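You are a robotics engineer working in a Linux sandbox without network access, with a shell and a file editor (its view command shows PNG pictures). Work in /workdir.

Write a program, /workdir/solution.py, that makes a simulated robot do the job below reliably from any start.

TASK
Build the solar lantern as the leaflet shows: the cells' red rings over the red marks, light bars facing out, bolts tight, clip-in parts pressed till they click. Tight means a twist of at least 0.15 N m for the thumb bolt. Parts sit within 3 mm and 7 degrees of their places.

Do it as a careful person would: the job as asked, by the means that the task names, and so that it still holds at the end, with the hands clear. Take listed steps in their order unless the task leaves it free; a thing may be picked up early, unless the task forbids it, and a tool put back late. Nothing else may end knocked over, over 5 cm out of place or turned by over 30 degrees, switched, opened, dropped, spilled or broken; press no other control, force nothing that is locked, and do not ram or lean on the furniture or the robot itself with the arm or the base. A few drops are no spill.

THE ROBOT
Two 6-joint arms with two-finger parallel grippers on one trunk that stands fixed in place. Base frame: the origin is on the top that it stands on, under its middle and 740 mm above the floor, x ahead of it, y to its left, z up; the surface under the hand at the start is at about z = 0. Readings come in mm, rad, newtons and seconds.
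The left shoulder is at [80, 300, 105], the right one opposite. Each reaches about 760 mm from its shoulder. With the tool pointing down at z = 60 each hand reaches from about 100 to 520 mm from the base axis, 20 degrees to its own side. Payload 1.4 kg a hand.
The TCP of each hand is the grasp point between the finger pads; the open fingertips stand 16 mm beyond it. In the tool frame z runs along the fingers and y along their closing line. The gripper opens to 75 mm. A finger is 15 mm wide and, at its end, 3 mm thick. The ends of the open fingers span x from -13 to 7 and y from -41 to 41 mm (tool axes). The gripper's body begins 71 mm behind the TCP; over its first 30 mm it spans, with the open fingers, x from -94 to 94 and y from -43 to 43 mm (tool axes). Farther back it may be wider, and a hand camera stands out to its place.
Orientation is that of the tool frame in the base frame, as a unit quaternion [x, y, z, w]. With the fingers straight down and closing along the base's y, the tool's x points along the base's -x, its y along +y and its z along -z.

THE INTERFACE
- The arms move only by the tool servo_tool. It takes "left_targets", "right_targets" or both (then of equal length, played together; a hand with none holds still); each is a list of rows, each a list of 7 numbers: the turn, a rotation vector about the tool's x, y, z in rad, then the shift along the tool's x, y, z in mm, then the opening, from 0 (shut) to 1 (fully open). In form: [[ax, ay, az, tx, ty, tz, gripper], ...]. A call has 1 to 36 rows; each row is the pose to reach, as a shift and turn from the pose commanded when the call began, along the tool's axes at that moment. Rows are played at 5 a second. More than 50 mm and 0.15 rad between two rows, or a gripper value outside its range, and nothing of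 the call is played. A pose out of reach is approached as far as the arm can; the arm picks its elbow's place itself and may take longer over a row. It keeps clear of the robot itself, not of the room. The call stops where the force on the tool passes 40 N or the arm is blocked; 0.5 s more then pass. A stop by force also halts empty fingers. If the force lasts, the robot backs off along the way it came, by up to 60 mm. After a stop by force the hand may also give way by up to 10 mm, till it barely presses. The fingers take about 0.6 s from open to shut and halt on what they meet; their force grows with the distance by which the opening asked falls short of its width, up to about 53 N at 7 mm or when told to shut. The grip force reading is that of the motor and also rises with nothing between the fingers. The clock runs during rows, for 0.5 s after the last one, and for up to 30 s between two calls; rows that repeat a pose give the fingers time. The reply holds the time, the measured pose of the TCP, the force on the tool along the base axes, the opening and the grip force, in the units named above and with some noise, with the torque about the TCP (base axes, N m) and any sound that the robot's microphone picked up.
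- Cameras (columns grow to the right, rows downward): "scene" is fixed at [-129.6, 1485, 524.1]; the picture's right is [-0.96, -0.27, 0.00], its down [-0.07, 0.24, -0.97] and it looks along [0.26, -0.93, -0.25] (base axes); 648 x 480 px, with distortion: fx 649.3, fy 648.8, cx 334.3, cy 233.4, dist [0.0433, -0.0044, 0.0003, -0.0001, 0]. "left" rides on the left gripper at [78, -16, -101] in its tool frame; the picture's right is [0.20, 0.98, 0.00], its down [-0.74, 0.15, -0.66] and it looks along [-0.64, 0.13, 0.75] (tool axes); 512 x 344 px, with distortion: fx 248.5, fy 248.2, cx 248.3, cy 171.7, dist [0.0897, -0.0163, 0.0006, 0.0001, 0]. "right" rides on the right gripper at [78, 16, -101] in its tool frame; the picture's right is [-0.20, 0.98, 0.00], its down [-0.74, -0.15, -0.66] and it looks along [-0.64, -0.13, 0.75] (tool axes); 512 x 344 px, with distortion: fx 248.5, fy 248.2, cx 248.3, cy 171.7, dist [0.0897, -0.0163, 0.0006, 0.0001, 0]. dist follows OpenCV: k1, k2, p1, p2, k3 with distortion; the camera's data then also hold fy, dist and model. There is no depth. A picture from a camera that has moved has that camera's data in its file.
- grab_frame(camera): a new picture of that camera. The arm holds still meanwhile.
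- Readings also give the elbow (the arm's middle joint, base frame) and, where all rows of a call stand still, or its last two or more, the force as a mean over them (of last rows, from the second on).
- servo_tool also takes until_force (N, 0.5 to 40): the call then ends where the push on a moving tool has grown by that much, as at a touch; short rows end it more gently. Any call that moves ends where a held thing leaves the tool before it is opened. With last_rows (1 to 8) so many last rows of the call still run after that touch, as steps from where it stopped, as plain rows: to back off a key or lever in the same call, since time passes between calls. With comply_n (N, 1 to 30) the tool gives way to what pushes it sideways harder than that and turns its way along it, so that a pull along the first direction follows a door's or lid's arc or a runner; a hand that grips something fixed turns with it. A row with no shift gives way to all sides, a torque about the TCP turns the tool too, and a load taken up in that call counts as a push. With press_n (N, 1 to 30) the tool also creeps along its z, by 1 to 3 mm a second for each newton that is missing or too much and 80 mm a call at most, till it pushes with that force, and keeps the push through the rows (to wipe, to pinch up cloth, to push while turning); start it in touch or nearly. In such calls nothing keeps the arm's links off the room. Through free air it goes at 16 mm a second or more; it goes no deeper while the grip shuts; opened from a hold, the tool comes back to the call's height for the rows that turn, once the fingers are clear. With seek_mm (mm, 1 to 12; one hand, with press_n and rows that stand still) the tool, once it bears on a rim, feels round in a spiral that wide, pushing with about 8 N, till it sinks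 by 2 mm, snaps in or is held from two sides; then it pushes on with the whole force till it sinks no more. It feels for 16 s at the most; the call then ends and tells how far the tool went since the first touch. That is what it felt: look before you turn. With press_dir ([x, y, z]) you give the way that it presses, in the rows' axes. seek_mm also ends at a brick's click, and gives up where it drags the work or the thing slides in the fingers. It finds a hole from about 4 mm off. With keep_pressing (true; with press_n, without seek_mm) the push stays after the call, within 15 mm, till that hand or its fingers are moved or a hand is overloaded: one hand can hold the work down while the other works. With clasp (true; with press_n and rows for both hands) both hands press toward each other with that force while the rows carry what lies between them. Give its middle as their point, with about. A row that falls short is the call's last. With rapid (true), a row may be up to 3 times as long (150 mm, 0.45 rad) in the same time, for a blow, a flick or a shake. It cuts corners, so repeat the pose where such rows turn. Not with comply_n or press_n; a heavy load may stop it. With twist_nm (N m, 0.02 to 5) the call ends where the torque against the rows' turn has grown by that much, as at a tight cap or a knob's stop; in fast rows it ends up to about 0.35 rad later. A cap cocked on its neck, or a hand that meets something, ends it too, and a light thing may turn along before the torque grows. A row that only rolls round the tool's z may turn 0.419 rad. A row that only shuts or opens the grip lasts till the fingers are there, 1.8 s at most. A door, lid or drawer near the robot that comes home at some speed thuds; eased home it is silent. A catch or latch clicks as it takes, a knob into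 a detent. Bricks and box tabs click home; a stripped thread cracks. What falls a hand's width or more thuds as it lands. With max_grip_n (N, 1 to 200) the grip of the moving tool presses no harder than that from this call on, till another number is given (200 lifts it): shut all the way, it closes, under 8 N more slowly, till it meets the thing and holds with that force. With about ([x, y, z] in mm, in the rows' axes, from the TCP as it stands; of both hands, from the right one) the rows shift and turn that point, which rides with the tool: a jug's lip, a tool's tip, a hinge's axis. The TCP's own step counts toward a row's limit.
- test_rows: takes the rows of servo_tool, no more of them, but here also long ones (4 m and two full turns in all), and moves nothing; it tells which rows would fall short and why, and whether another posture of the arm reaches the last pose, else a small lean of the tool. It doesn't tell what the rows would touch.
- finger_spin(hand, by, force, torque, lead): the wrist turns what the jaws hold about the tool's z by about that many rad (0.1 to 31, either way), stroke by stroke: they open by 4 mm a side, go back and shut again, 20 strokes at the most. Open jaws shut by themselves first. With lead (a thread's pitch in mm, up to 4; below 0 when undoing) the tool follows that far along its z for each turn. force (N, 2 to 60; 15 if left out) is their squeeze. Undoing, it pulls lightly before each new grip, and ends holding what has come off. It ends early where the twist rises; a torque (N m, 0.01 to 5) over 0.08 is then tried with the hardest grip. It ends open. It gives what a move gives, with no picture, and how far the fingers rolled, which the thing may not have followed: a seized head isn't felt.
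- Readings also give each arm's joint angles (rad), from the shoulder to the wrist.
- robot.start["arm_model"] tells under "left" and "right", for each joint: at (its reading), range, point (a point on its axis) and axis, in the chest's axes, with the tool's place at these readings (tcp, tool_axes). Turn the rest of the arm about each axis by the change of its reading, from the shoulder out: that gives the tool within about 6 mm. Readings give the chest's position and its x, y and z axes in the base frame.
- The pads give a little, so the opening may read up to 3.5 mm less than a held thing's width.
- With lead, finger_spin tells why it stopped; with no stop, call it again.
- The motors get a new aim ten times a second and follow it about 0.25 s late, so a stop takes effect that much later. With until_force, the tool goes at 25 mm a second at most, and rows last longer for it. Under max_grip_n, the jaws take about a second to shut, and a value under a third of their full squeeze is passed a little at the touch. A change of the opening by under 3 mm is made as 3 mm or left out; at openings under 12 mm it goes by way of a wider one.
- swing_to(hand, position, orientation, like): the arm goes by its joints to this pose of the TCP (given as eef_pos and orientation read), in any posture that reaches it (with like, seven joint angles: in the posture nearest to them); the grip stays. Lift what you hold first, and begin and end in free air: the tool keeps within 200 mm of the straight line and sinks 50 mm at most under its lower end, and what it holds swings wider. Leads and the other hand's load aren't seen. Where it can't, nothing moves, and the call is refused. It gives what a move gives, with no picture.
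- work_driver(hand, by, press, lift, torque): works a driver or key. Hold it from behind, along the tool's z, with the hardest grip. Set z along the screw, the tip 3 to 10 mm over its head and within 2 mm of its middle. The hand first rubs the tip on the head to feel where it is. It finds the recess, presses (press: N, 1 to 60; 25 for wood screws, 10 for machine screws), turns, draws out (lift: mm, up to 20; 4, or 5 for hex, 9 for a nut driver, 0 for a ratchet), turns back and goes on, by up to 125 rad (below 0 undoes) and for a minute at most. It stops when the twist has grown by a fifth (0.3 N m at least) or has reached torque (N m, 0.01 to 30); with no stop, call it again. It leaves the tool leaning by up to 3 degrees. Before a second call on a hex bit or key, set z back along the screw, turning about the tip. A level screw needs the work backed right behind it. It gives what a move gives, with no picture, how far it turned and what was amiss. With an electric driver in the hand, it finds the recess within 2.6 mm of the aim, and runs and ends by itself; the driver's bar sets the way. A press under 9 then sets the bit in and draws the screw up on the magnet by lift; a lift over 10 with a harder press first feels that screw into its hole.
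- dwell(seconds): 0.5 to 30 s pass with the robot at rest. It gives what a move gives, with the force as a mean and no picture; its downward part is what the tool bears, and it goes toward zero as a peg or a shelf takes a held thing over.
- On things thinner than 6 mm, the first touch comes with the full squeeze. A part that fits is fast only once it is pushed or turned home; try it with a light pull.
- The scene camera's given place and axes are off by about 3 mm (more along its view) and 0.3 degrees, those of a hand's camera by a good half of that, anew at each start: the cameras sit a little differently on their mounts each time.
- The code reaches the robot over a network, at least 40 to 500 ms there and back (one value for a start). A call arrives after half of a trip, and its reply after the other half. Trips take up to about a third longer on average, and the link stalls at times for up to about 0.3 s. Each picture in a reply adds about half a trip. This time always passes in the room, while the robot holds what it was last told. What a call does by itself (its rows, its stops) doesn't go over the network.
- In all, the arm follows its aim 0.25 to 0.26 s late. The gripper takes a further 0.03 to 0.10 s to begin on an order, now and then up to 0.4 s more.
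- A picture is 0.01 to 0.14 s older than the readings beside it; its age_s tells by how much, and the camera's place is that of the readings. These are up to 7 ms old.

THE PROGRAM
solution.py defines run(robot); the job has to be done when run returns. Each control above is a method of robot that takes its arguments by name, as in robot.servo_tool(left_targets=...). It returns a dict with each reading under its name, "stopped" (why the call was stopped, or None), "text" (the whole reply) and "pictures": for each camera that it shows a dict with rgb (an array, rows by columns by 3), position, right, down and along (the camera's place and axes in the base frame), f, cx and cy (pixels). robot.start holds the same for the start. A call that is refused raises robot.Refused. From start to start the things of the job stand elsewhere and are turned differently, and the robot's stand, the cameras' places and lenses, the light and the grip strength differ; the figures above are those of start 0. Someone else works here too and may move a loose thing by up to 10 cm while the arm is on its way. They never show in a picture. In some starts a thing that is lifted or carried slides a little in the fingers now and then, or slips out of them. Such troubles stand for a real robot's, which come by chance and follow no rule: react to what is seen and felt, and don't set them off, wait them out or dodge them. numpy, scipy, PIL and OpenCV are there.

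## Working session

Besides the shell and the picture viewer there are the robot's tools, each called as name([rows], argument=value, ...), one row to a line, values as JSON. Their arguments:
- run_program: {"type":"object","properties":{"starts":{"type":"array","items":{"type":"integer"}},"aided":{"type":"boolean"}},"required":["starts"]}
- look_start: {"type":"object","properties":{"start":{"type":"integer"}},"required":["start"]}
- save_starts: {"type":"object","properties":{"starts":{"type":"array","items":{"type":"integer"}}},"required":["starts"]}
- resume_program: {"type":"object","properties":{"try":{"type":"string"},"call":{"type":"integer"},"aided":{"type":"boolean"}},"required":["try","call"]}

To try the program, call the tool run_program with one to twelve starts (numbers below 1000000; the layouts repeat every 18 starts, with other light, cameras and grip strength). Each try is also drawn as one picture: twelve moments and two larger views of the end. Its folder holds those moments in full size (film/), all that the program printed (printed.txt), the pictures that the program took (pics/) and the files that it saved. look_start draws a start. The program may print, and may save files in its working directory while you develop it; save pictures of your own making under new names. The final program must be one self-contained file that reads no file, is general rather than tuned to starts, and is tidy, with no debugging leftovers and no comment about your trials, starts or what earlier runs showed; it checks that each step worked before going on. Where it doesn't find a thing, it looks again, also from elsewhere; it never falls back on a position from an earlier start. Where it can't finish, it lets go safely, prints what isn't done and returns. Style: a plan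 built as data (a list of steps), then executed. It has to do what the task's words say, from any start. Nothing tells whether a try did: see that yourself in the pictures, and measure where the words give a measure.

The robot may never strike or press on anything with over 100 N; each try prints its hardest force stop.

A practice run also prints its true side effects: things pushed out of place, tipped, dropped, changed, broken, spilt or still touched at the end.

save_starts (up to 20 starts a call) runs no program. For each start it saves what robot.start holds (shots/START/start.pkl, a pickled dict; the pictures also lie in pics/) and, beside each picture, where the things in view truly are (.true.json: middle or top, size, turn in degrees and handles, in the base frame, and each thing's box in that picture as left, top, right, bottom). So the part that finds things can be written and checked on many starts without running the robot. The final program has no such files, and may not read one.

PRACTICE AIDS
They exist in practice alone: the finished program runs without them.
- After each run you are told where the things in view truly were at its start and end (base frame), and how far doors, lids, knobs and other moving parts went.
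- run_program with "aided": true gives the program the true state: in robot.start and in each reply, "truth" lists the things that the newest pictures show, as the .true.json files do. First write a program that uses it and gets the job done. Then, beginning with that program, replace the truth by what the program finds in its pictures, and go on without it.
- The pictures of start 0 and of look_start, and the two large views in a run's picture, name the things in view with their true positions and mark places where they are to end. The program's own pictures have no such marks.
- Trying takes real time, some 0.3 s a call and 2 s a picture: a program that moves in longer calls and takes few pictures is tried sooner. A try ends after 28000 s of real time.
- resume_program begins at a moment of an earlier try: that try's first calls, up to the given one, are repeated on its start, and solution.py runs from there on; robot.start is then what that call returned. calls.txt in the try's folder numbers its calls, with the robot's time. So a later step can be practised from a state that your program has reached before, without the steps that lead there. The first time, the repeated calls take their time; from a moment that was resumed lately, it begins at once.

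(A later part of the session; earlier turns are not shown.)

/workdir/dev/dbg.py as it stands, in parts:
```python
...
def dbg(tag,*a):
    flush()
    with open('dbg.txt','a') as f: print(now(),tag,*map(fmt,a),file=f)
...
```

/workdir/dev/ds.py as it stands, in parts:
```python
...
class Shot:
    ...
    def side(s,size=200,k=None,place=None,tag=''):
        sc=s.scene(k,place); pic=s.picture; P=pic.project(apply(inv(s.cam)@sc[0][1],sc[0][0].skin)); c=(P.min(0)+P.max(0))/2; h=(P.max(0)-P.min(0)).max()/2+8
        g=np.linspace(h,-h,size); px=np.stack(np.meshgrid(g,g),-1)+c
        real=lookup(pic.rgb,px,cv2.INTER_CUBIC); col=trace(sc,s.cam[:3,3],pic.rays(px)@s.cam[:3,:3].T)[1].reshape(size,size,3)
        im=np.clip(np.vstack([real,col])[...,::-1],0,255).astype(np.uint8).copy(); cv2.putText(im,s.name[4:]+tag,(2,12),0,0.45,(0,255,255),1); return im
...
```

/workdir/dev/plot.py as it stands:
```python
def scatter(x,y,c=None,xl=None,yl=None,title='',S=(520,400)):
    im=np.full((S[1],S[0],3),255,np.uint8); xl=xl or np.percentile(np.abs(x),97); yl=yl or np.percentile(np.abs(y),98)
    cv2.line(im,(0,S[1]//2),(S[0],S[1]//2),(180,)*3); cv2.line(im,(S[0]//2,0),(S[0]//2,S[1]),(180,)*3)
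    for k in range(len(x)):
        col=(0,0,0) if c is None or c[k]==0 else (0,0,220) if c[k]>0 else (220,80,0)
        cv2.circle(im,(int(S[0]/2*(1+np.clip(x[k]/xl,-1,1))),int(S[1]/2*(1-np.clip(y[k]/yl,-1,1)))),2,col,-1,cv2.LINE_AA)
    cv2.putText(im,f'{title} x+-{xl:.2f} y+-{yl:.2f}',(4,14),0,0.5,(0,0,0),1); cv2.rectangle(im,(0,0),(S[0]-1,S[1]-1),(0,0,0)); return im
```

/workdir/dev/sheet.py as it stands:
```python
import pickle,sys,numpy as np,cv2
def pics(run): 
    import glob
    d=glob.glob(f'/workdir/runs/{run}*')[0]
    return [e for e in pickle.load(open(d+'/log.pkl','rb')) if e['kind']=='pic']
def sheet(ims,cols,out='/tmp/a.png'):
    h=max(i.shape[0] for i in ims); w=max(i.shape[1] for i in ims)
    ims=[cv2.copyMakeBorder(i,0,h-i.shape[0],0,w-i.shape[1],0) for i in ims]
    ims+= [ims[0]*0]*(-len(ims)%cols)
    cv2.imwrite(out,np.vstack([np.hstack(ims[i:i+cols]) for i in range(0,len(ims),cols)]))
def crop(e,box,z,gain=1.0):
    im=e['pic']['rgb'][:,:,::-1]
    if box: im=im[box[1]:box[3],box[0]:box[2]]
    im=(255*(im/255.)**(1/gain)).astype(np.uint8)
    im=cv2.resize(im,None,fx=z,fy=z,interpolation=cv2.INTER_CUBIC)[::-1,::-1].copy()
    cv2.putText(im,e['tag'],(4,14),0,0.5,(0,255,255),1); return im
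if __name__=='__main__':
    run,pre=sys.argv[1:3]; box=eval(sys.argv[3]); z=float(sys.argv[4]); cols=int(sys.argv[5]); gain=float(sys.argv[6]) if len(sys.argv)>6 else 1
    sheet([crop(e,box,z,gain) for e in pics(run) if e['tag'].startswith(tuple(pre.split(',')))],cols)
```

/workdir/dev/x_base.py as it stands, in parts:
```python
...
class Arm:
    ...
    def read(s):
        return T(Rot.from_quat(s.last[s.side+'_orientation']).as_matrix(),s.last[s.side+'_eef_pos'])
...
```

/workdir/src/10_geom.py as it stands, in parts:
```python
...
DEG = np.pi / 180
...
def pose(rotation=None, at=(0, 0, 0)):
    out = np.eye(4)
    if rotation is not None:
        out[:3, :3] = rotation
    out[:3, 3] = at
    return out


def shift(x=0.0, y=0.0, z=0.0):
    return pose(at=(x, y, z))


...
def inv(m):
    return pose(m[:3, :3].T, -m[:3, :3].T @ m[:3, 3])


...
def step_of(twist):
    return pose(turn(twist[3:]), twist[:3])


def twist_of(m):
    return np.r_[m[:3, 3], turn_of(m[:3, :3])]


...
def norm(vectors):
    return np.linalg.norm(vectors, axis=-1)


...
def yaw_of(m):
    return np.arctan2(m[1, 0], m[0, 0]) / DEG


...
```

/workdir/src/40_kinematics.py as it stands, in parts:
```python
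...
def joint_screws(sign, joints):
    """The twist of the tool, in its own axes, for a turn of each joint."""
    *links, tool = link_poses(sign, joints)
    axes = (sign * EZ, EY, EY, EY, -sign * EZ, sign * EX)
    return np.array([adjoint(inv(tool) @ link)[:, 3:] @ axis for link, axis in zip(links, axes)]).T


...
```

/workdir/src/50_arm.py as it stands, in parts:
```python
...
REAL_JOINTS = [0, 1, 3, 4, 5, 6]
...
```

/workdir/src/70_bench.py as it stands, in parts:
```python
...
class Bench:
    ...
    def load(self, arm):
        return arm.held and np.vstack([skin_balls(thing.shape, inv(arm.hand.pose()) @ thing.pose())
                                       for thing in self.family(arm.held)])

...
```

```bash
cd /workdir && cat > /tmp/t2.py <<'EOF'
exec(open('/workdir/dev/all.py').read())
for d in sorted(glob.glob('/workdir/runs/037_*')):
    log=pickle.load(open(d+'/log.pkl','rb')); byc={c:(n,k,r) for c,n,k,r in log}
    for l in open(d+'/dbg.txt'):
        if ' tighten ' in l and 'STATE' not in l:
            e=int(l.split()[0]); side='left' if 'left_targets' in byc[e][1] else 'right'
            c=e-1; seq=[]
            while len(byc[c][1][side+'_targets'])==6: c-=1
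            ys=[yaw_of(pose(Rotation.from_quat(byc[k][2][side+'_orientation']).as_matrix())) for k in range(c,e)]
            R=Rotation.from_quat(byc[c][2][side+'_orientation']).as_matrix()
            by=[[x['yaw'] for x in byc[k][2].get('truth') or [] if 'bolt' in x['name'] and norm(np.array(x['centre'][:2])-byc[k][2][side+'_eef_pos'][:2])<30] for k in (c,e+4)]
            print(d[-2:],e,side[0],l.split()[-1][0],'lean',round(np.degrees(np.arccos(-R[2,2]))),'w',byc[c][2][side+'_gripper_width'],'g',byc[c][2][side+'_grip_force'],'tq0',byc[c][2][side+'_torque'][2],'tq',[byc[k][2][side+'_torque'][2] for k in range(c+1,e)],'dyaw',(-np.diff(ys)).round(1),by)
EOF
python3 /tmp/t2.py
```

```text
55 861 r T lean 14 w 20.5 g 45.1 tq0 0.02 tq [0.15, 0.24] dyaw [0.4 0.3] [[], []]
55 1012 l T lean 22 w 20.7 g 44.6 tq0 -0.03 tq [0.16, 0.15] dyaw [0.4 0.9] [[], []]
56 798 l F lean 9 w 20.5 g 45.4 tq0 0.01 tq [0.21, 0.21, 0.25, 0.2, 0.21, 0.21, 0.22, 0.19] dyaw [0.4 0.2 0.2 0.4 0.2 0.4 0.1 0.2] [[], []]
56 819 l F lean 9 w 20.4 g 45.9 tq0 0.05 tq [0.2, 0.19, 0.21, 0.2, 0.2, 0.24, 0.23, 0.24] dyaw [0.2 0.3 0.1 0.3 0.2 0.4 0.2 0.2] [[], []]
56 834 l T lean 9 w 20.3 g 45.5 tq0 0.06 tq [0.2, 0.24] dyaw [0.2 0.2] [[], []]
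56 958 r T lean 25 w 20.3 g 44.5 tq0 -0.03 tq [0.17, 0.16] dyaw [0.3 0.5] [[], []]
59 901 r T lean 6 w 20.4 g 40.2 tq0 0.0 tq [0.1, 0.08, 0.11, 0.15, 0.17, 0.17, 0.18, 0.16] dyaw [1.4 1.5 1.5 0.7 0.7 0.7 0.6 0.6] [[], []]
59 998 r T lean 2 w 20.4 g 40.7 tq0 0.04 tq [0.13, 0.15] dyaw [0.6 0.6] [[], []]
60 858 r T lean 12 w 20.7 g 45.5 tq0 0.01 tq [0.26, 0.18, 0.23, 0.22, 0.21, 0.18] dyaw [0.4 0.5 0.4 0.2 0.6 0.2] [[], []]
60 995 r T lean 16 w 20.5 g 45.7 tq0 0.0 tq [0.2, 0.25, 0.21, 0.21] dyaw [0.2 0.2 0.5 0.4] [[], []]
61 812 l T lean 6 w 20.6 g 43.8 tq0 0.04 tq [0.17, 0.21, 0.25] dyaw [1.3 0.9 0.8] [[], []]
61 923 l T lean 15 w 20.3 g 43.4 tq0 0.01 tq [0.25, 0.27] dyaw [0.2 0.1] [[], []]
62 824 r F lean 6 w 20.5 g 40.5 tq0 -0.08 tq [0.12, 0.13, 0.13, 0.11, 0.06, 0.03, 0.09, 0.1] dyaw [1.1 0.9 1.2 1.2 1.3 1.8 1.5 1.5] [[], []]
62 844 r F lean 6 w 20.7 g 40.8 tq0 0.02 tq [0.17, 0.1, 0.11, 0.08, 0.1, 0.07, 0.11, 0.15] dyaw [1.1 0.9 1.4 1.1 1.5 1.2 1.5 1. ] [[], []]
62 864 r F lean 6 w 20.7 g 40.3 tq0 -0.03 tq [0.19, 0.17, 0.18, 0.16, 0.14, 0.12, 0.1, 0.1] dyaw [1.  1.  0.7 0.7 1.1 1.1 1.3 1.3] [[], []]
62 897 r F lean 6 w 20.7 g 39.9 tq0 0.03 tq [0.24, 0.21, 0.17, 0.15, 0.17, 0.13, 0.14, 0.12] dyaw [0.9 0.9 0.7 0.9 1.1 1.2 1.5 1. ] [[], []]
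62 918 r F lean 6 w 20.7 g 40.3 tq0 0.01 tq [0.23, 0.19, 0.19, 0.21, 0.16, 0.13, 0.1, 0.14] dyaw [0.9 0.6 0.7 0.9 0.7 0.9 1.2 1.4] [[], []]
62 932 r T lean 6 w 20.7 g 40.5 tq0 -0.01 tq [0.21, 0.2] dyaw [0.4 0.6] [[], []]
62 1036 r T lean 5 w 20.2 g 40.4 tq0 0.01 tq [0.12, 0.12, 0.2, 0.16, 0.16, 0.16, 0.19] dyaw [1.3 1.4 1.1 0.6 0.7 0.3 0.4] [[], []]
64 801 r T lean 24 w 20.2 g 43.7 tq0 0.04 tq [0.14, 0.11, 0.13] dyaw [1.  0.9 0.7] [[], []]
64 905 l F lean 9 w 20.5 g 43.9 tq0 -0.01 tq [0.0, 0.01, 0.04, 0.03, 0.08, 0.04, 0.04, 0.06] dyaw [1.8 1.6 1.7 1.4 1.6 1.4 1.4 1.3] [[], []]
64 942 l T lean 9 w 20.2 g 43.4 tq0 0.0 tq [0.07, 0.22, 0.21, 0.27, 0.19, 0.2, 0.19] dyaw [1.5 0.4 0.6 0.4 0.5 0.5 0.4] [[], []]
66 724 r T lean 5 w 20.1 g 41.6 tq0 -0.01 tq [0.25, 0.17, 0.17] dyaw [0.5 0.7 0.7] [[], []]
66 826 r T lean 4 w 20.1 g 42.1 tq0 -0.02 tq [0.16, 0.14] dyaw [0.4 0.4] [[], []]
68 754 r T lean 5 w 20.7 g 42.7 tq0 0.01 tq [0.14, 0.21, 0.19] dyaw [0.5 0.4 0.3] [[], []]
68 866 r F lean 5 w 20.7 g 42.3 tq0 -0.04 tq [0.12, 0.15, 0.16, 0.11, 0.08, 0.09, 0.12, 0.14] dyaw [0.9 1.  1.  1.1 1.3 1.  1.3 1. ] [[], []]
68 883 r T lean 5 w 20.7 g 43.0 tq0 -0.04 tq [0.17, 0.17, 0.22, 0.15] dyaw [0.7 0.2 0.6 0.3] [[], []]
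71 848 r T lean 8 w 20.2 g 44.0 tq0 0.0 tq [0.2, 0.16, 0.17, 0.15, 0.17, 0.28, 0.17, 0.19] dyaw [1.1 1.1 0.9 0.9 0.6 1.  0.8 0.6] [[], []]
71 951 r T lean 3 w 20.2 g 44.4 tq0 0.03 tq [0.2, 0.17] dyaw [1.  0.7] [[], []]
```

```bash
cd /workdir && cat > /tmp/t3.py <<'EOF'
exec(open('/workdir/dev/all.py').read())
exec(open('/workdir/dev/plot.py').read())
ALL=[]
for d in sorted(glob.glob('/workdir/runs/037_*')):
    log=pickle.load(open(d+'/log.pkl','rb'))
    for side,sign in(('left',-1),('right',1)):
        base=shift(60,-300*sign); cmd=None; X=[]
        for c,name,kw,r in log:
            if 'refused' in r or name=='grab_frame': continue
            now=pose(Rotation.from_quat(r[side+'_orientation']).as_matrix(),r[side+'_eef_pos']); q=np.array(r[side+'_joint angles'])[REAL_JOINTS]
            if r['stopped'] or 'out of reach' in r['text']: cmd=None; continue
            if name=='swing_to' and kw['hand']==side: cmd=pose(Rotation.from_quat(kw['orientation']).as_matrix(),kw['position'])
            elif side+'_targets' in kw and cmd is not None:
                t=kw[side+'_targets'][-1]; cmd=cmd@step_of(np.r_[t[3:6],t[:3]])
                S=joint_screws(sign,q); dq=np.linalg.solve(S,twist_of(inv(now)@cmd))
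                F=np.array(r.get(side+'_mean force') or r[side+'_contact_force']); T=np.array(r[side+'_torque'])*1000
                tau=S.T@np.r_[F@now[:3,:3],T@now[:3,:3]]/1000
                X.append(np.r_[dq,tau,c,len(kw[side+'_targets'])])
        X=np.array(X); ALL.append(X)
        ok=np.abs(X[:,:6]).max(1)<0.2
        print(d[-2:],side,len(X),[f'{-(X[ok,j]@X[ok,6+j])/(X[ok,j]@X[ok,j]):.1f}' for j in range(6)])
X=np.vstack(ALL)
sheet([scatter(X[:,j]/DEG,-X[:,6+j],(X[:,13]==6)*2-1,(2,5,5,12,8,3)[j],(3,8,8,2,1.5,.5)[j],f'joint {j}') for j in range(6)],3)
EOF
python3 /tmp/t3.py
```

```text
55 left 433 ['38.9', '33.4', '56.7', '-21.2', '7.0', '7.1']
55 right 381 ['30.5', '38.1', '67.7', '-8.8', '3.9', '7.1']
56 left 371 ['33.5', '56.0', '66.7', '1.1', '8.6', '6.7']
56 right 385 ['55.6', '14.3', '65.2', '-38.9', '8.4', '11.5']
59 left 308 ['28.5', '40.0', '51.8', '-12.8', '7.2', '4.7']
59 right 520 ['16.1', '23.7', '63.5', '-6.9', '4.5', '2.3']
60 left 241 ['28.2', '65.3', '49.6', '2.3', '8.7', '4.2']
60 right 574 ['31.3', '33.5', '59.5', '-25.1', '5.2', '8.2']
61 left 452 ['27.1', '40.8', '60.9', '-3.7', '8.4', '5.5']
61 right 287 ['28.7', '24.8', '58.2', '-20.3', '0.2', '4.3']
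62 left 270 ['27.0', '35.6', '58.2', '-14.1', '4.4', '4.0']
62 right 561 ['20.1', '33.8', '60.5', '-2.2', '6.2', '3.1']
64 left 357 ['24.1', '47.7', '68.7', '-6.8', '8.9', '6.1']
64 right 425 ['33.6', '11.6', '55.1', '-23.4', '5.9', '6.9']
66 left 237 ['31.9', '52.6', '55.6', '-13.1', '6.1', '3.8']
66 right 416 ['18.8', '29.5', '64.8', '-0.3', '3.1', '2.0']
68 left 207 ['33.5', '54.6', '48.4', '0.7', '5.1', '5.7']
68 right 506 ['19.0', '31.2', '70.1', '2.2', '5.8', '2.2']
71 left 89 ['39.3', '78.3', '63.4', '5.8', '4.0', '5.0']
71 right 642 ['20.9', '26.7', '63.9', '1.1', '3.0', '2.3']
```

View /tmp/a.png

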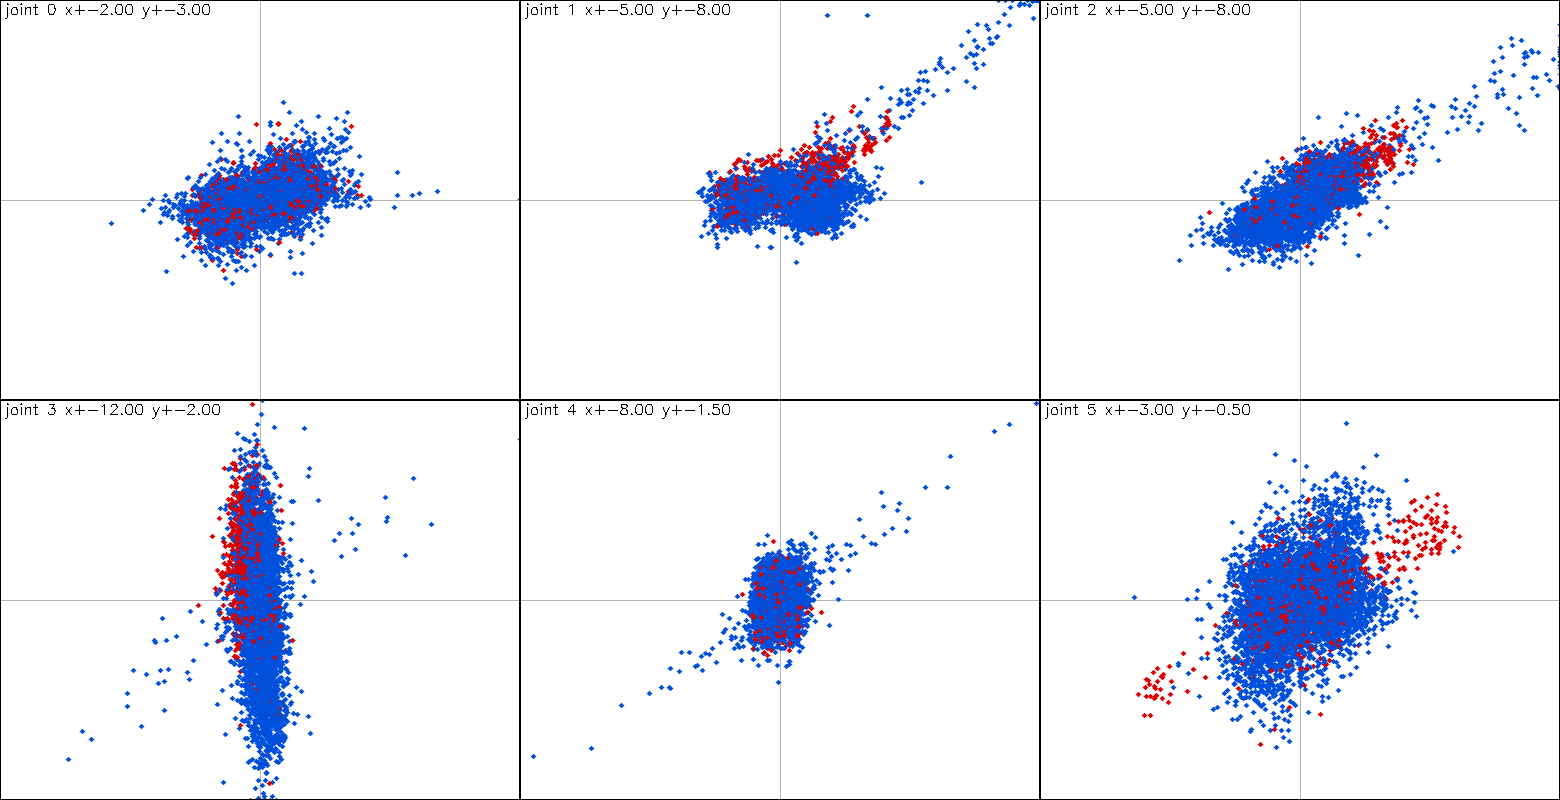

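```bash
cd /workdir; wc -l src/*; cat src/84_screwing*
```

```text
   107 src/10_geom.py
   235 src/20_solids.py
   301 src/30_vision.py
   114 src/35_parts.py
   111 src/40_kinematics.py
   132 src/45_belief.py
   217 src/50_arm.py
   336 src/55_eyes.py
    77 src/57_clutter.py
   236 src/60_room.py
   307 src/65_grasps.py
    57 src/67_meetings.py
   239 src/70_bench.py
   199 src/75_hands.py
    58 src/78_sites.py
    25 src/80_plan.py
   217 src/83_fitting.py
   110 src/84_screwing.py
   318 src/85_build.py
     9 src/90_run.py
  3405 total
# ---------------------------------------------------------------- turning a thumb bolt

HEAD, HEAD_WIDTH, THREAD, PITCH, STROKE_STEP = 134.0, 22.0, 5.5, 0.8, 8
ON_HEAD = (TIP - 3) * EZ
Stroke = namedtuple('Stroke', 'cost arm tools')


def plan_stroke(room, arm, low, high):
    """The best clockwise sweep of a hand round an upright bolt's head that goes down from one point to another."""
    best, headings = Stroke(np.inf, arm, None), np.arange(720, 0, -STROKE_STEP)
    for lean in (0, 5, -5, 10, -10, 15, -15, 22, -22, 30, -30):
        tools = spin(2, headings * DEG) @ rot_y(lean) @ DOWN @ shift(*-ON_HEAD)
        costs = reach_costs(arm, shift(*low) @ tools, backed(shift(*high) @ tools, 6))
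        rows = np.flatnonzero(costs < 0.7)
        if len(rows):
            rows = rows[room.arm_gaps(arm, arm.joints_for(shift(*low) @ raised(tools[rows], 2)), HEAD_WIDTH + 9) > 1.5]
        for run in np.split(rows, np.flatnonzero(np.diff(rows) > 1) + 1):
            cost = abs(lean) / 10 + 60 / min(len(run) - 1, 20) if len(run) > 4 else np.inf
            if cost < best.cost:
                spare = max(len(run) - 21, 0) // 2
                best = Stroke(cost, arm, tools[run[spare:spare + 21]])
    return best


class Screwing:
    """A thumb bolt that stands in its thread is run down with a light grip and then tightened."""

    def __init__(self, builder, step):
        self.builder, self.step = builder, step
        self.bolt, seat = builder.placed[step.host]
        high = self.head()[:3, 3]
        low = high - (high[2] - (seat[2, 3] + HEAD - THREAD)) * EZ
        _, self.arm, self.tools = min((plan_stroke(builder.room(self.bolt), arm, low, high) for arm in builder.arms),
                                      key=lambda stroke: stroke.cost)
        if self.tools is None:
            raise Trouble('no hand can turn the bolt')

    def head(self):
        return shift(*apply(self.bolt.pose(), HEAD * EZ))

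    def look(self):
        view = self.builder.snap(self.arm)
        self.builder.see_lantern(view, self.step)
        self.bolt.loosen(spread_of(0.2, 0.2, 0.7, 0.05, 0.05, 0))
        self.builder.eyes.observe(view, self.bolt, 0.38)

    def swing_back(self, number):
        """Opens the fingers and takes them round to a numbered place in the stroke."""
        arm, path = self.arm, self.arm.joints_for(self.head() @ self.tools)
        if not joint_room(path).min() > -0.003:
            raise Setback('the lantern has crept out of reach')
        if arm.opening < HEAD_WIDTH:
            arm.grip(HEAD_WIDTH + 9)
        if arm.adrift:
            arm.anchor()
        now = np.argmin(norm(path - arm.joints))
        arm.follow(list(path[np.linspace(now, number, abs(now - number) + 1).astype(int)]))
        self.look()
        arm.home_on(self.head() @ self.tools[number], 0.8, 1)

    def sweep(self):
        """One stroke. Tells whether the bolt went round freely."""
        arm = self.arm
        self.swing_back(0)
        arm.grip(0, 14)
        if abs(arm.width - HEAD_WIDTH) > 4:
            raise Setback('the fingers missed the bolt')
        path = [joints + arm.give(joints, -3 * EZ, ON_HEAD) for joints in arm.joints_for(self.head() @ self.tools[1:])
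                if np.isfinite(joints).all()]
        return arm.follow(path, free=False, twist_nm=0.15)

    def tighten(self):
        """Winds the wrist up against the bolt, time after time. Tells whether the bolt bore the twist."""
        arm, foot, borne = self.arm, self.builder.foot, 0
        pivot = adjoint(inv(foot.pose()) @ self.head())
        foot.loosen(pivot @ spread_of(1, 1, 0, 0, 0, 5) @ pivot.T)  # the lantern may have turned with the bolt
        self.swing_back(len(self.tools) // 3)
        arm.grip(0, 45)
        for count in range(8):
            down = -EZ @ arm.hand.pose()[:3, :3]
            screws = joint_screws(arm.sign, arm.joints)
            rates = np.linalg.solve(screws, np.r_[np.cross(ON_HEAD, down), down])
            aim = (arm.joints + screws[3:].T @ down * 1000 * self.step.twist / STIFFNESS
                   + arm.give(arm.joints, -min(2 * count, 10) * EZ, ON_HEAD) + np.where(rates > 0, *arm.lag) * (abs(rates) > 0.05))
            arm.play([arm.aim + (aim - arm.aim) * share for share in (0.25, 0.5, 0.75, 1, 1, 1)])
            borne += rates @ (STIFFNESS * (arm.aim - arm.motors)) / 1000 > self.step.twist
            if borne == 2:
                break
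        arm.play([arm.aim + (arm.joints - arm.aim) * share for share in (0.5, 0.85)])
        return borne == 2

    def run(self):
        builder, arm = self.builder, self.arm
        builder.park(arm.other)
        middle = self.tools[len(self.tools) // 2]
        if not any(builder.travel(arm, joints, HEAD_WIDTH + 12) for back in (16, 12, 8)
                   for joints in [arm.joints_for(backed(self.head() @ middle, back))] if joint_room(joints) > -0.02):
            raise Setback('no way to the bolt')
        self.look()
        arm.slide_to(self.head() @ middle, 5)
        strokes = int(THREAD / PITCH * 360 / (STROKE_STEP * (len(self.tools) - 1)))
        try:
            for count in range(2 * strokes):
                if (not self.sweep() or (count > strokes and count % 3 == 0)) and self.tighten():
                    break
            else:
                raise Setback('the bolt does not get tight')
        finally:
            builder.let_go(arm, HEAD_WIDTH + 12, 16)
        builder.placed[self.step.name] = builder.placed[self.step.host]
```

```bash
cd /workdir; cat src/50_arm*; cat /tmp/t.py; cat /tmp/t2.py; cat dev/x_run.py
```

```text
# ---------------------------------------------------------------- driving an arm

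FULL_OPENING = 75.0
DOWN = rot_y(180)
REAL_JOINTS = [0, 1, 3, 4, 5, 6]
STIFFNESS = np.array([80, 80, 80, 10, 10, 10]) * 1000.0  # N mm per rad
FRICTION_LAG = np.array([0.39, 0.55, 0.42, 0.35, 0.4, 0.3]) * DEG
PLAY = np.array([0.14, 0, 0, 0, 0, 0]) * DEG  # the arm's weight holds the other joints at one end of theirs
WANDER = spread_of(0.7, 0.7, 0.7, 0.17, 0.17, 0.17)


class Setback(Exception):
    """Something went wrong that another try may put right."""


def camera_pose(data):
    left, _, right = np.linalg.svd(np.column_stack([data['right'], data['down'], data['along']]))
    return pose(left @ right, data['position'])


class Arm:
    """One arm. Its joints are springs with friction, so the aim is led past the place that is wanted."""

    def __init__(self, robot, belief, sounds, side):
        self.robot, self.sounds, self.side, self.sign = robot, sounds, side, -1 if side == 'left' else 1
        model = robot.start['arm_model'][side]
        self.base = shift(*model['point'][0][:2])
        self.joints = self.motors = self.aim = np.array(model['at'])[REAL_JOINTS]
        self.lens = Lens(robot.start['pictures'][side])
        self.stand = Frame(belief, None, self.base, spread_of(10, 10, 4, 0.4, 0.4, 0.01))
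        self.linkage = Linkage(belief, self.stand, self.sign)
        self.hand = Frame(belief, self.linkage, np.eye(4), WANDER)
        mount = inv(self.read_pose(self.joints)) @ camera_pose(robot.start['pictures'][side])
        self.camera = Frame(belief, self.hand, mount, spread_of(1.5, 1.5, 2.6, 0.15, 0.15, 0.15))
        self.linkage.set(self.joints)
        self.lag = np.array([FRICTION_LAG, -FRICTION_LAG])
        self.opening = self.width = self.held_width = FULL_OPENING
        self.adrift = True
        self.held = self.other = self.move = self.hold = None
        self.force = np.zeros(3)
        self.chances = 0

    def read_pose(self, joints):
        """The tool's pose as the robot itself reckons it."""
        return self.base @ link_poses(self.sign, joints)[-1]

    def links_at(self, joints):
        return [self.stand.local @ link for link in link_poses(self.sign, joints + self.linkage.bend(joints))]

    def pose_at(self, joints):
        return self.links_at(joints)[-1] @ self.hand.local

    def link_balls(self, joints):
        links = self.links_at(joints)
        return np.concatenate([carried(links[link], [ball]) for link, *ball in LINK_BALLS], -2)

    def balls(self, joints, opening):
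        return np.concatenate([self.link_balls(joints), carried(self.pose_at(joints), hand_balls(self.sign, opening))], -2)

    def joints_for(self, tools):
        true = solve_joints(self.sign, inv(self.stand.local) @ tools @ inv(self.hand.local))
        return true - self.linkage.bend(true - self.linkage.errors[:6])

    def settle(self, joints=None):
        """Tells the belief where the arm is; the farther it went, the less is known of its local error."""
        joints = self.joints if joints is None else joints
        if joints is self.linkage.settled is self.linkage.joints:
            return
        share = np.exp(-0.5 * (norm(joints - self.linkage.settled) / 0.5) ** 2)
        self.hand.local = step_of(share * twist_of(self.hand.local))
        self.hand.fade(share)
        self.hand.loosen((1 - share ** 2) * WANDER)
        self.linkage.settled = joints
        self.linkage.set(joints)

    def trail(self, aims, motors):
        """The motors went by some aims to these angles. Where one turned back, its joint stood still across its play."""
        path = [self.motors]
        for aim in aims:
            path.append(np.clip(path[-1], aim - self.lag[0] + PLAY, aim - self.lag[1] - PLAY))
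        travel = np.cumsum(np.abs(np.diff(path, axis=0, prepend=path[:1])), 0) + 1e-9
        for angles in path + (motors - path[-1]) * travel / travel[-1]:
            self.joints = np.clip(self.joints, angles - PLAY, angles + PLAY)
        self.motors = motors
        self.linkage.set(self.joints)

    def take_reading(self, reply, aims=()):
        angles = np.array(reply[self.side + '_joint angles'])[REAL_JOINTS]
        told = pose(Rotation.from_quat(reply[self.side + '_orientation']).as_matrix(), reply[self.side + '_eef_pos'])
        weight = 1 / np.array([0.06, 0.06, 0.06, 0.0006, 0.0006, 0.0006])
        screws = joint_screws(self.sign, angles) * weight[:, None]
        miss = twist_of(inv(self.read_pose(angles)) @ told) * weight
        self.trail(aims, angles + np.linalg.solve(screws.T @ screws + np.eye(6) / 0.0003 ** 2, screws.T @ miss))
        self.width = reply[self.side + '_gripper_width']
        self.force = np.array(reply.get(self.side + '_mean force') or reply[self.side + '_contact_force'])

    def order(self, control, aims=(), **arguments):
        """Makes a call that moves this arm."""
        reply = getattr(self.robot, control)(**arguments)
        for arm in (self, self.other):
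            if arm.side + '_joint angles' in reply:
                arm.take_reading(reply, aims if arm is self and not reply['stopped'] else ())
        self.sounds.extend(re.findall('snap|pop', ' '.join(re.findall('heard:.*', reply['text']))))
        if reply['stopped']:
            for arm in (self, self.other):
                arm.aim, arm.adrift = arm.motors, True
        elif 'out of reach' in reply['text'] and control == 'servo_tool':
            self.aim, self.adrift = self.motors, True
            self.anchor()
        if self.held and (self.width < max(self.held_width - 4, 0.4 * self.held_width) or 'left the tool' in reply['text']):
            self.give_up()
        return reply

    def give_up(self):
        """What has slipped out and come to rest may still stand between the fingers."""
        part, self.held = self.held, None
        part.lose()
        self.grip(0)
        if self.width > 0.8:
            self.grip(self.width + 16)
            self.slide_to(self.hand.pose() @ shift(z=-self.move.back), 10)
        raise Setback(f'the {part.kind} slipped out of the fingers')

    def play(self, aims, opening=None, **options):
        """Commands the joints through these aims, five a second. Tells whether all were played."""
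        self.opening = self.opening if opening is None else float(np.clip(opening, 0, FULL_OPENING))
        rows, last = [], self.aim
        for aim in aims:
            step = twist_of(inv(self.read_pose(last)) @ self.read_pose(aim))
            count = 1 + int(max(norm(step[:3]) / 46, norm(step[3:]) / 0.14))
            rows += list(np.linspace(last, aim, count + 1)[1:])
            last = aim
        for first in range(0, len(rows), 36):
            part = np.array(rows[first:first + 36])
            steps = [twist_of(step) for step in inv(self.read_pose(self.aim)) @ self.read_pose(part)]
            targets = [[*step[3:].tolist(), *step[:3].tolist(), self.opening / FULL_OPENING] for step in steps]
            self.aim = aim = part[-1]
            self.order('servo_tool', part, **{self.side + '_targets': targets}, **options)
            if self.aim is not aim:
                return False
        return True

    def anchor(self):
        """Makes the commanded pose known again."""
        joints, tool = self.motors, self.read_pose(self.motors)
        try:
            self.order('swing_to', hand=self.side, position=tool[:3, 3].tolist(), like=np.insert(joints, 2, 0).tolist(),
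                       orientation=Rotation.from_matrix(tool[:3, :3]).as_quat().tolist())
        except self.robot.Refused:
            return
        self.aim, self.adrift = joints, False

    def led(self, path):
        """The aims that make the joints follow a path in spite of their friction."""
        aims, place, aim = [], self.joints, self.aim
        for joints in path:
            moving = np.abs(joints - place) > 0.02 * DEG
            aim = np.where(moving, joints + np.where(joints > place, *self.lag), aim)
            place = np.where(moving, joints, place)
            aims.append(aim)
        return aims

    def follow(self, path, opening=None, free=True, **options):
        """Goes through these joint readings. In free air it learns how far the joints lag."""
        travel = path[-1] - ([self.joints] + list(path))[max(0, len(path) - 4)]
        aims = self.led(path)
        done = self.play(aims + aims[-1:], opening, **options)
        if done and free and np.abs(self.aim - self.joints).max() > 1.6 * DEG:
            self.adrift = True
        elif done and free:
            rows = np.array([travel > 0.5 * DEG, travel < -0.5 * DEG])
            self.lag = self.lag + 0.5 * rows * np.clip(self.aim - self.joints - self.lag, -0.5 * DEG, 0.5 * DEG)
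        return done

    def joint_line(self, corners, pace=34.0):
        """Rows along straight lines in joint space, about pace mm apart and shorter at the end."""
        path = []
        for start, end in zip(corners, corners[1:]):
            tools = self.read_pose(np.linspace(start, end, 9))
            steps = np.array([twist_of(inv(a) @ b) for a, b in zip(tools, tools[1:])])
            length = 8 * max(norm(steps[:, :3]).max(), 300 * norm(steps[:, 3:]).max())
            path += list(np.linspace(start, end, 2 + int(length / pace))[1:])
        return eased(corners[0], path)

    def straight_line(self, start, end, pace):
        """Rows along a straight line between two tool poses."""
        step = twist_of(inv(start) @ end)
        count = 1 + int(max(norm(step[:3]), 300 * norm(step[3:])) / pace)
        return list(self.joints_for(np.array([blend(start, end, (k + 1) / count) for k in range(count)])))

    def slide_to(self, tool, pace=15.0, **more):
        path = [joints for joints in self.straight_line(self.hand.pose(), tool, pace) if joint_room(joints) > -0.025]
        return bool(path) and self.follow(eased(self.joints, path), **more)

    def home_on(self, tool, within=0.7, tries=3):
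        """Creeps up to a pose in free air."""
        for _ in range(tries):
            miss = self.joints_for(tool) - self.joints
            if not norm(self.hand.pose()[:3, 3] - tool[:3, 3]) > within or not np.isfinite(miss).all():
                break
            against = miss * (self.aim - self.joints) < 0
            across = np.where(miss > 0, *self.lag) * 0.8 - (self.aim - self.joints)
            step = miss + across * against * (np.abs(miss) > 0.06 * DEG)
            self.play([self.aim + 0.6 * step, self.aim + step])

    def give(self, joints, force, point):
        """How far the joints' springs must be wound up to push with a force at a point in the tool's frame."""
        push = force @ self.pose_at(joints)[:3, :3]
        return joint_screws(self.sign, joints).T @ np.r_[push, np.cross(point, push)] / STIFFNESS

    def grip(self, opening, force=200):
        self.play([self.aim] * 4, opening, max_grip_n=force)


def eased(start, path):
    before = ([start] + path)[-2]
    return path[:-1] + [before + share * (path[-1] - before) for share in (0.7, 1.0)]
exec(open('/workdir/dev/all.py').read())
run,a,b,side=sys.argv[1],int(sys.argv[2]),int(sys.argv[3]),sys.argv[4]
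log=pickle.load(open(rundir(run)+'/log.pkl','rb'))
for c,name,kw,r in log:
    T=[(x['centre'],x['yaw']) for x in r.get('truth') or [] if 'bolt' in x['name'] or 'foot' in x['name']]
    if a<=c<=b and name!='grab_frame':
        R=Rotation.from_quat(r[side+'_orientation']).as_matrix(); t=kw.get(side+'_targets')
        print(c,name,len(t) if t else '',np.round(t[-1][2]/DEG,1) if t else '','| yaw',round(yaw_of(pose(R)),1),r[side+'_eef_pos'],'tq',r[side+'_torque'][2],'F',r[side+'_contact_force'],'w',r[side+'_gripper_width'],r[side+'_grip_force'],r['stopped'] and 'STOP',T)
    elif a<=c<=b and T: print(c,T)
exec(open('/workdir/dev/all.py').read())
for d in sorted(glob.glob('/workdir/runs/037_*')):
    log=pickle.load(open(d+'/log.pkl','rb')); byc={c:(n,k,r) for c,n,k,r in log}
    for l in open(d+'/dbg.txt'):
        if ' tighten ' in l and 'STATE' not in l:
            e=int(l.split()[0]); side='left' if 'left_targets' in byc[e][1] else 'right'
            c=e-1; seq=[]
            while len(byc[c][1][side+'_targets'])==6: c-=1
            ys=[yaw_of(pose(Rotation.from_quat(byc[k][2][side+'_orientation']).as_matrix())) for k in range(c,e)]
            R=Rotation.from_quat(byc[c][2][side+'_orientation']).as_matrix()
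            by=[[x['yaw'] for x in byc[k][2].get('truth') or [] if 'bolt' in x['name'] and norm(np.array(x['centre'][:2])-byc[k][2][side+'_eef_pos'][:2])<30] for k in (c,e+4)]
            print(d[-2:],e,side[0],l.split()[-1][0],'lean',round(np.degrees(np.arccos(-R[2,2]))),'w',byc[c][2][side+'_gripper_width'],'g',byc[c][2][side+'_grip_force'],'tq0',byc[c][2][side+'_torque'][2],'tq',[byc[k][2][side+'_torque'][2] for k in range(c+1,e)],'dyaw',(-np.diff(ys)).round(1),by)
RESUME=None
UNTIL=None
plain_run,plain_init=run,Builder.__init__
QUICK=False
def quick():
    sweep=Screwing.sweep
    def few(s): s.n=getattr(s,'n',0)+1; return sweep(s) and s.n<2
    Screwing.sweep=few; Screwing.tighten=lambda s:True
def run(robot):
    if QUICK: quick()
    R=Rec(robot); patch()
    wrap_(Builder,'__init__',None,lambda c,r,s,robot:DBG.update(b=s))
    try:
        if RESUME:
            b=load_state(RESUME)
            while (steps:=b.undone(PLAN)) and steps[0].name!=UNTIL: b.attempt(steps[0].name,b.do,steps[0])
            b.stand_back()
        else: plain_run(R)
    except Exception: dbg('CRASH',traceback.format_exc()); print(traceback.format_exc()[-600:])
    finally:
        R.save()
        if DBG['b']: keep_state(DBG['b'],'end')
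```

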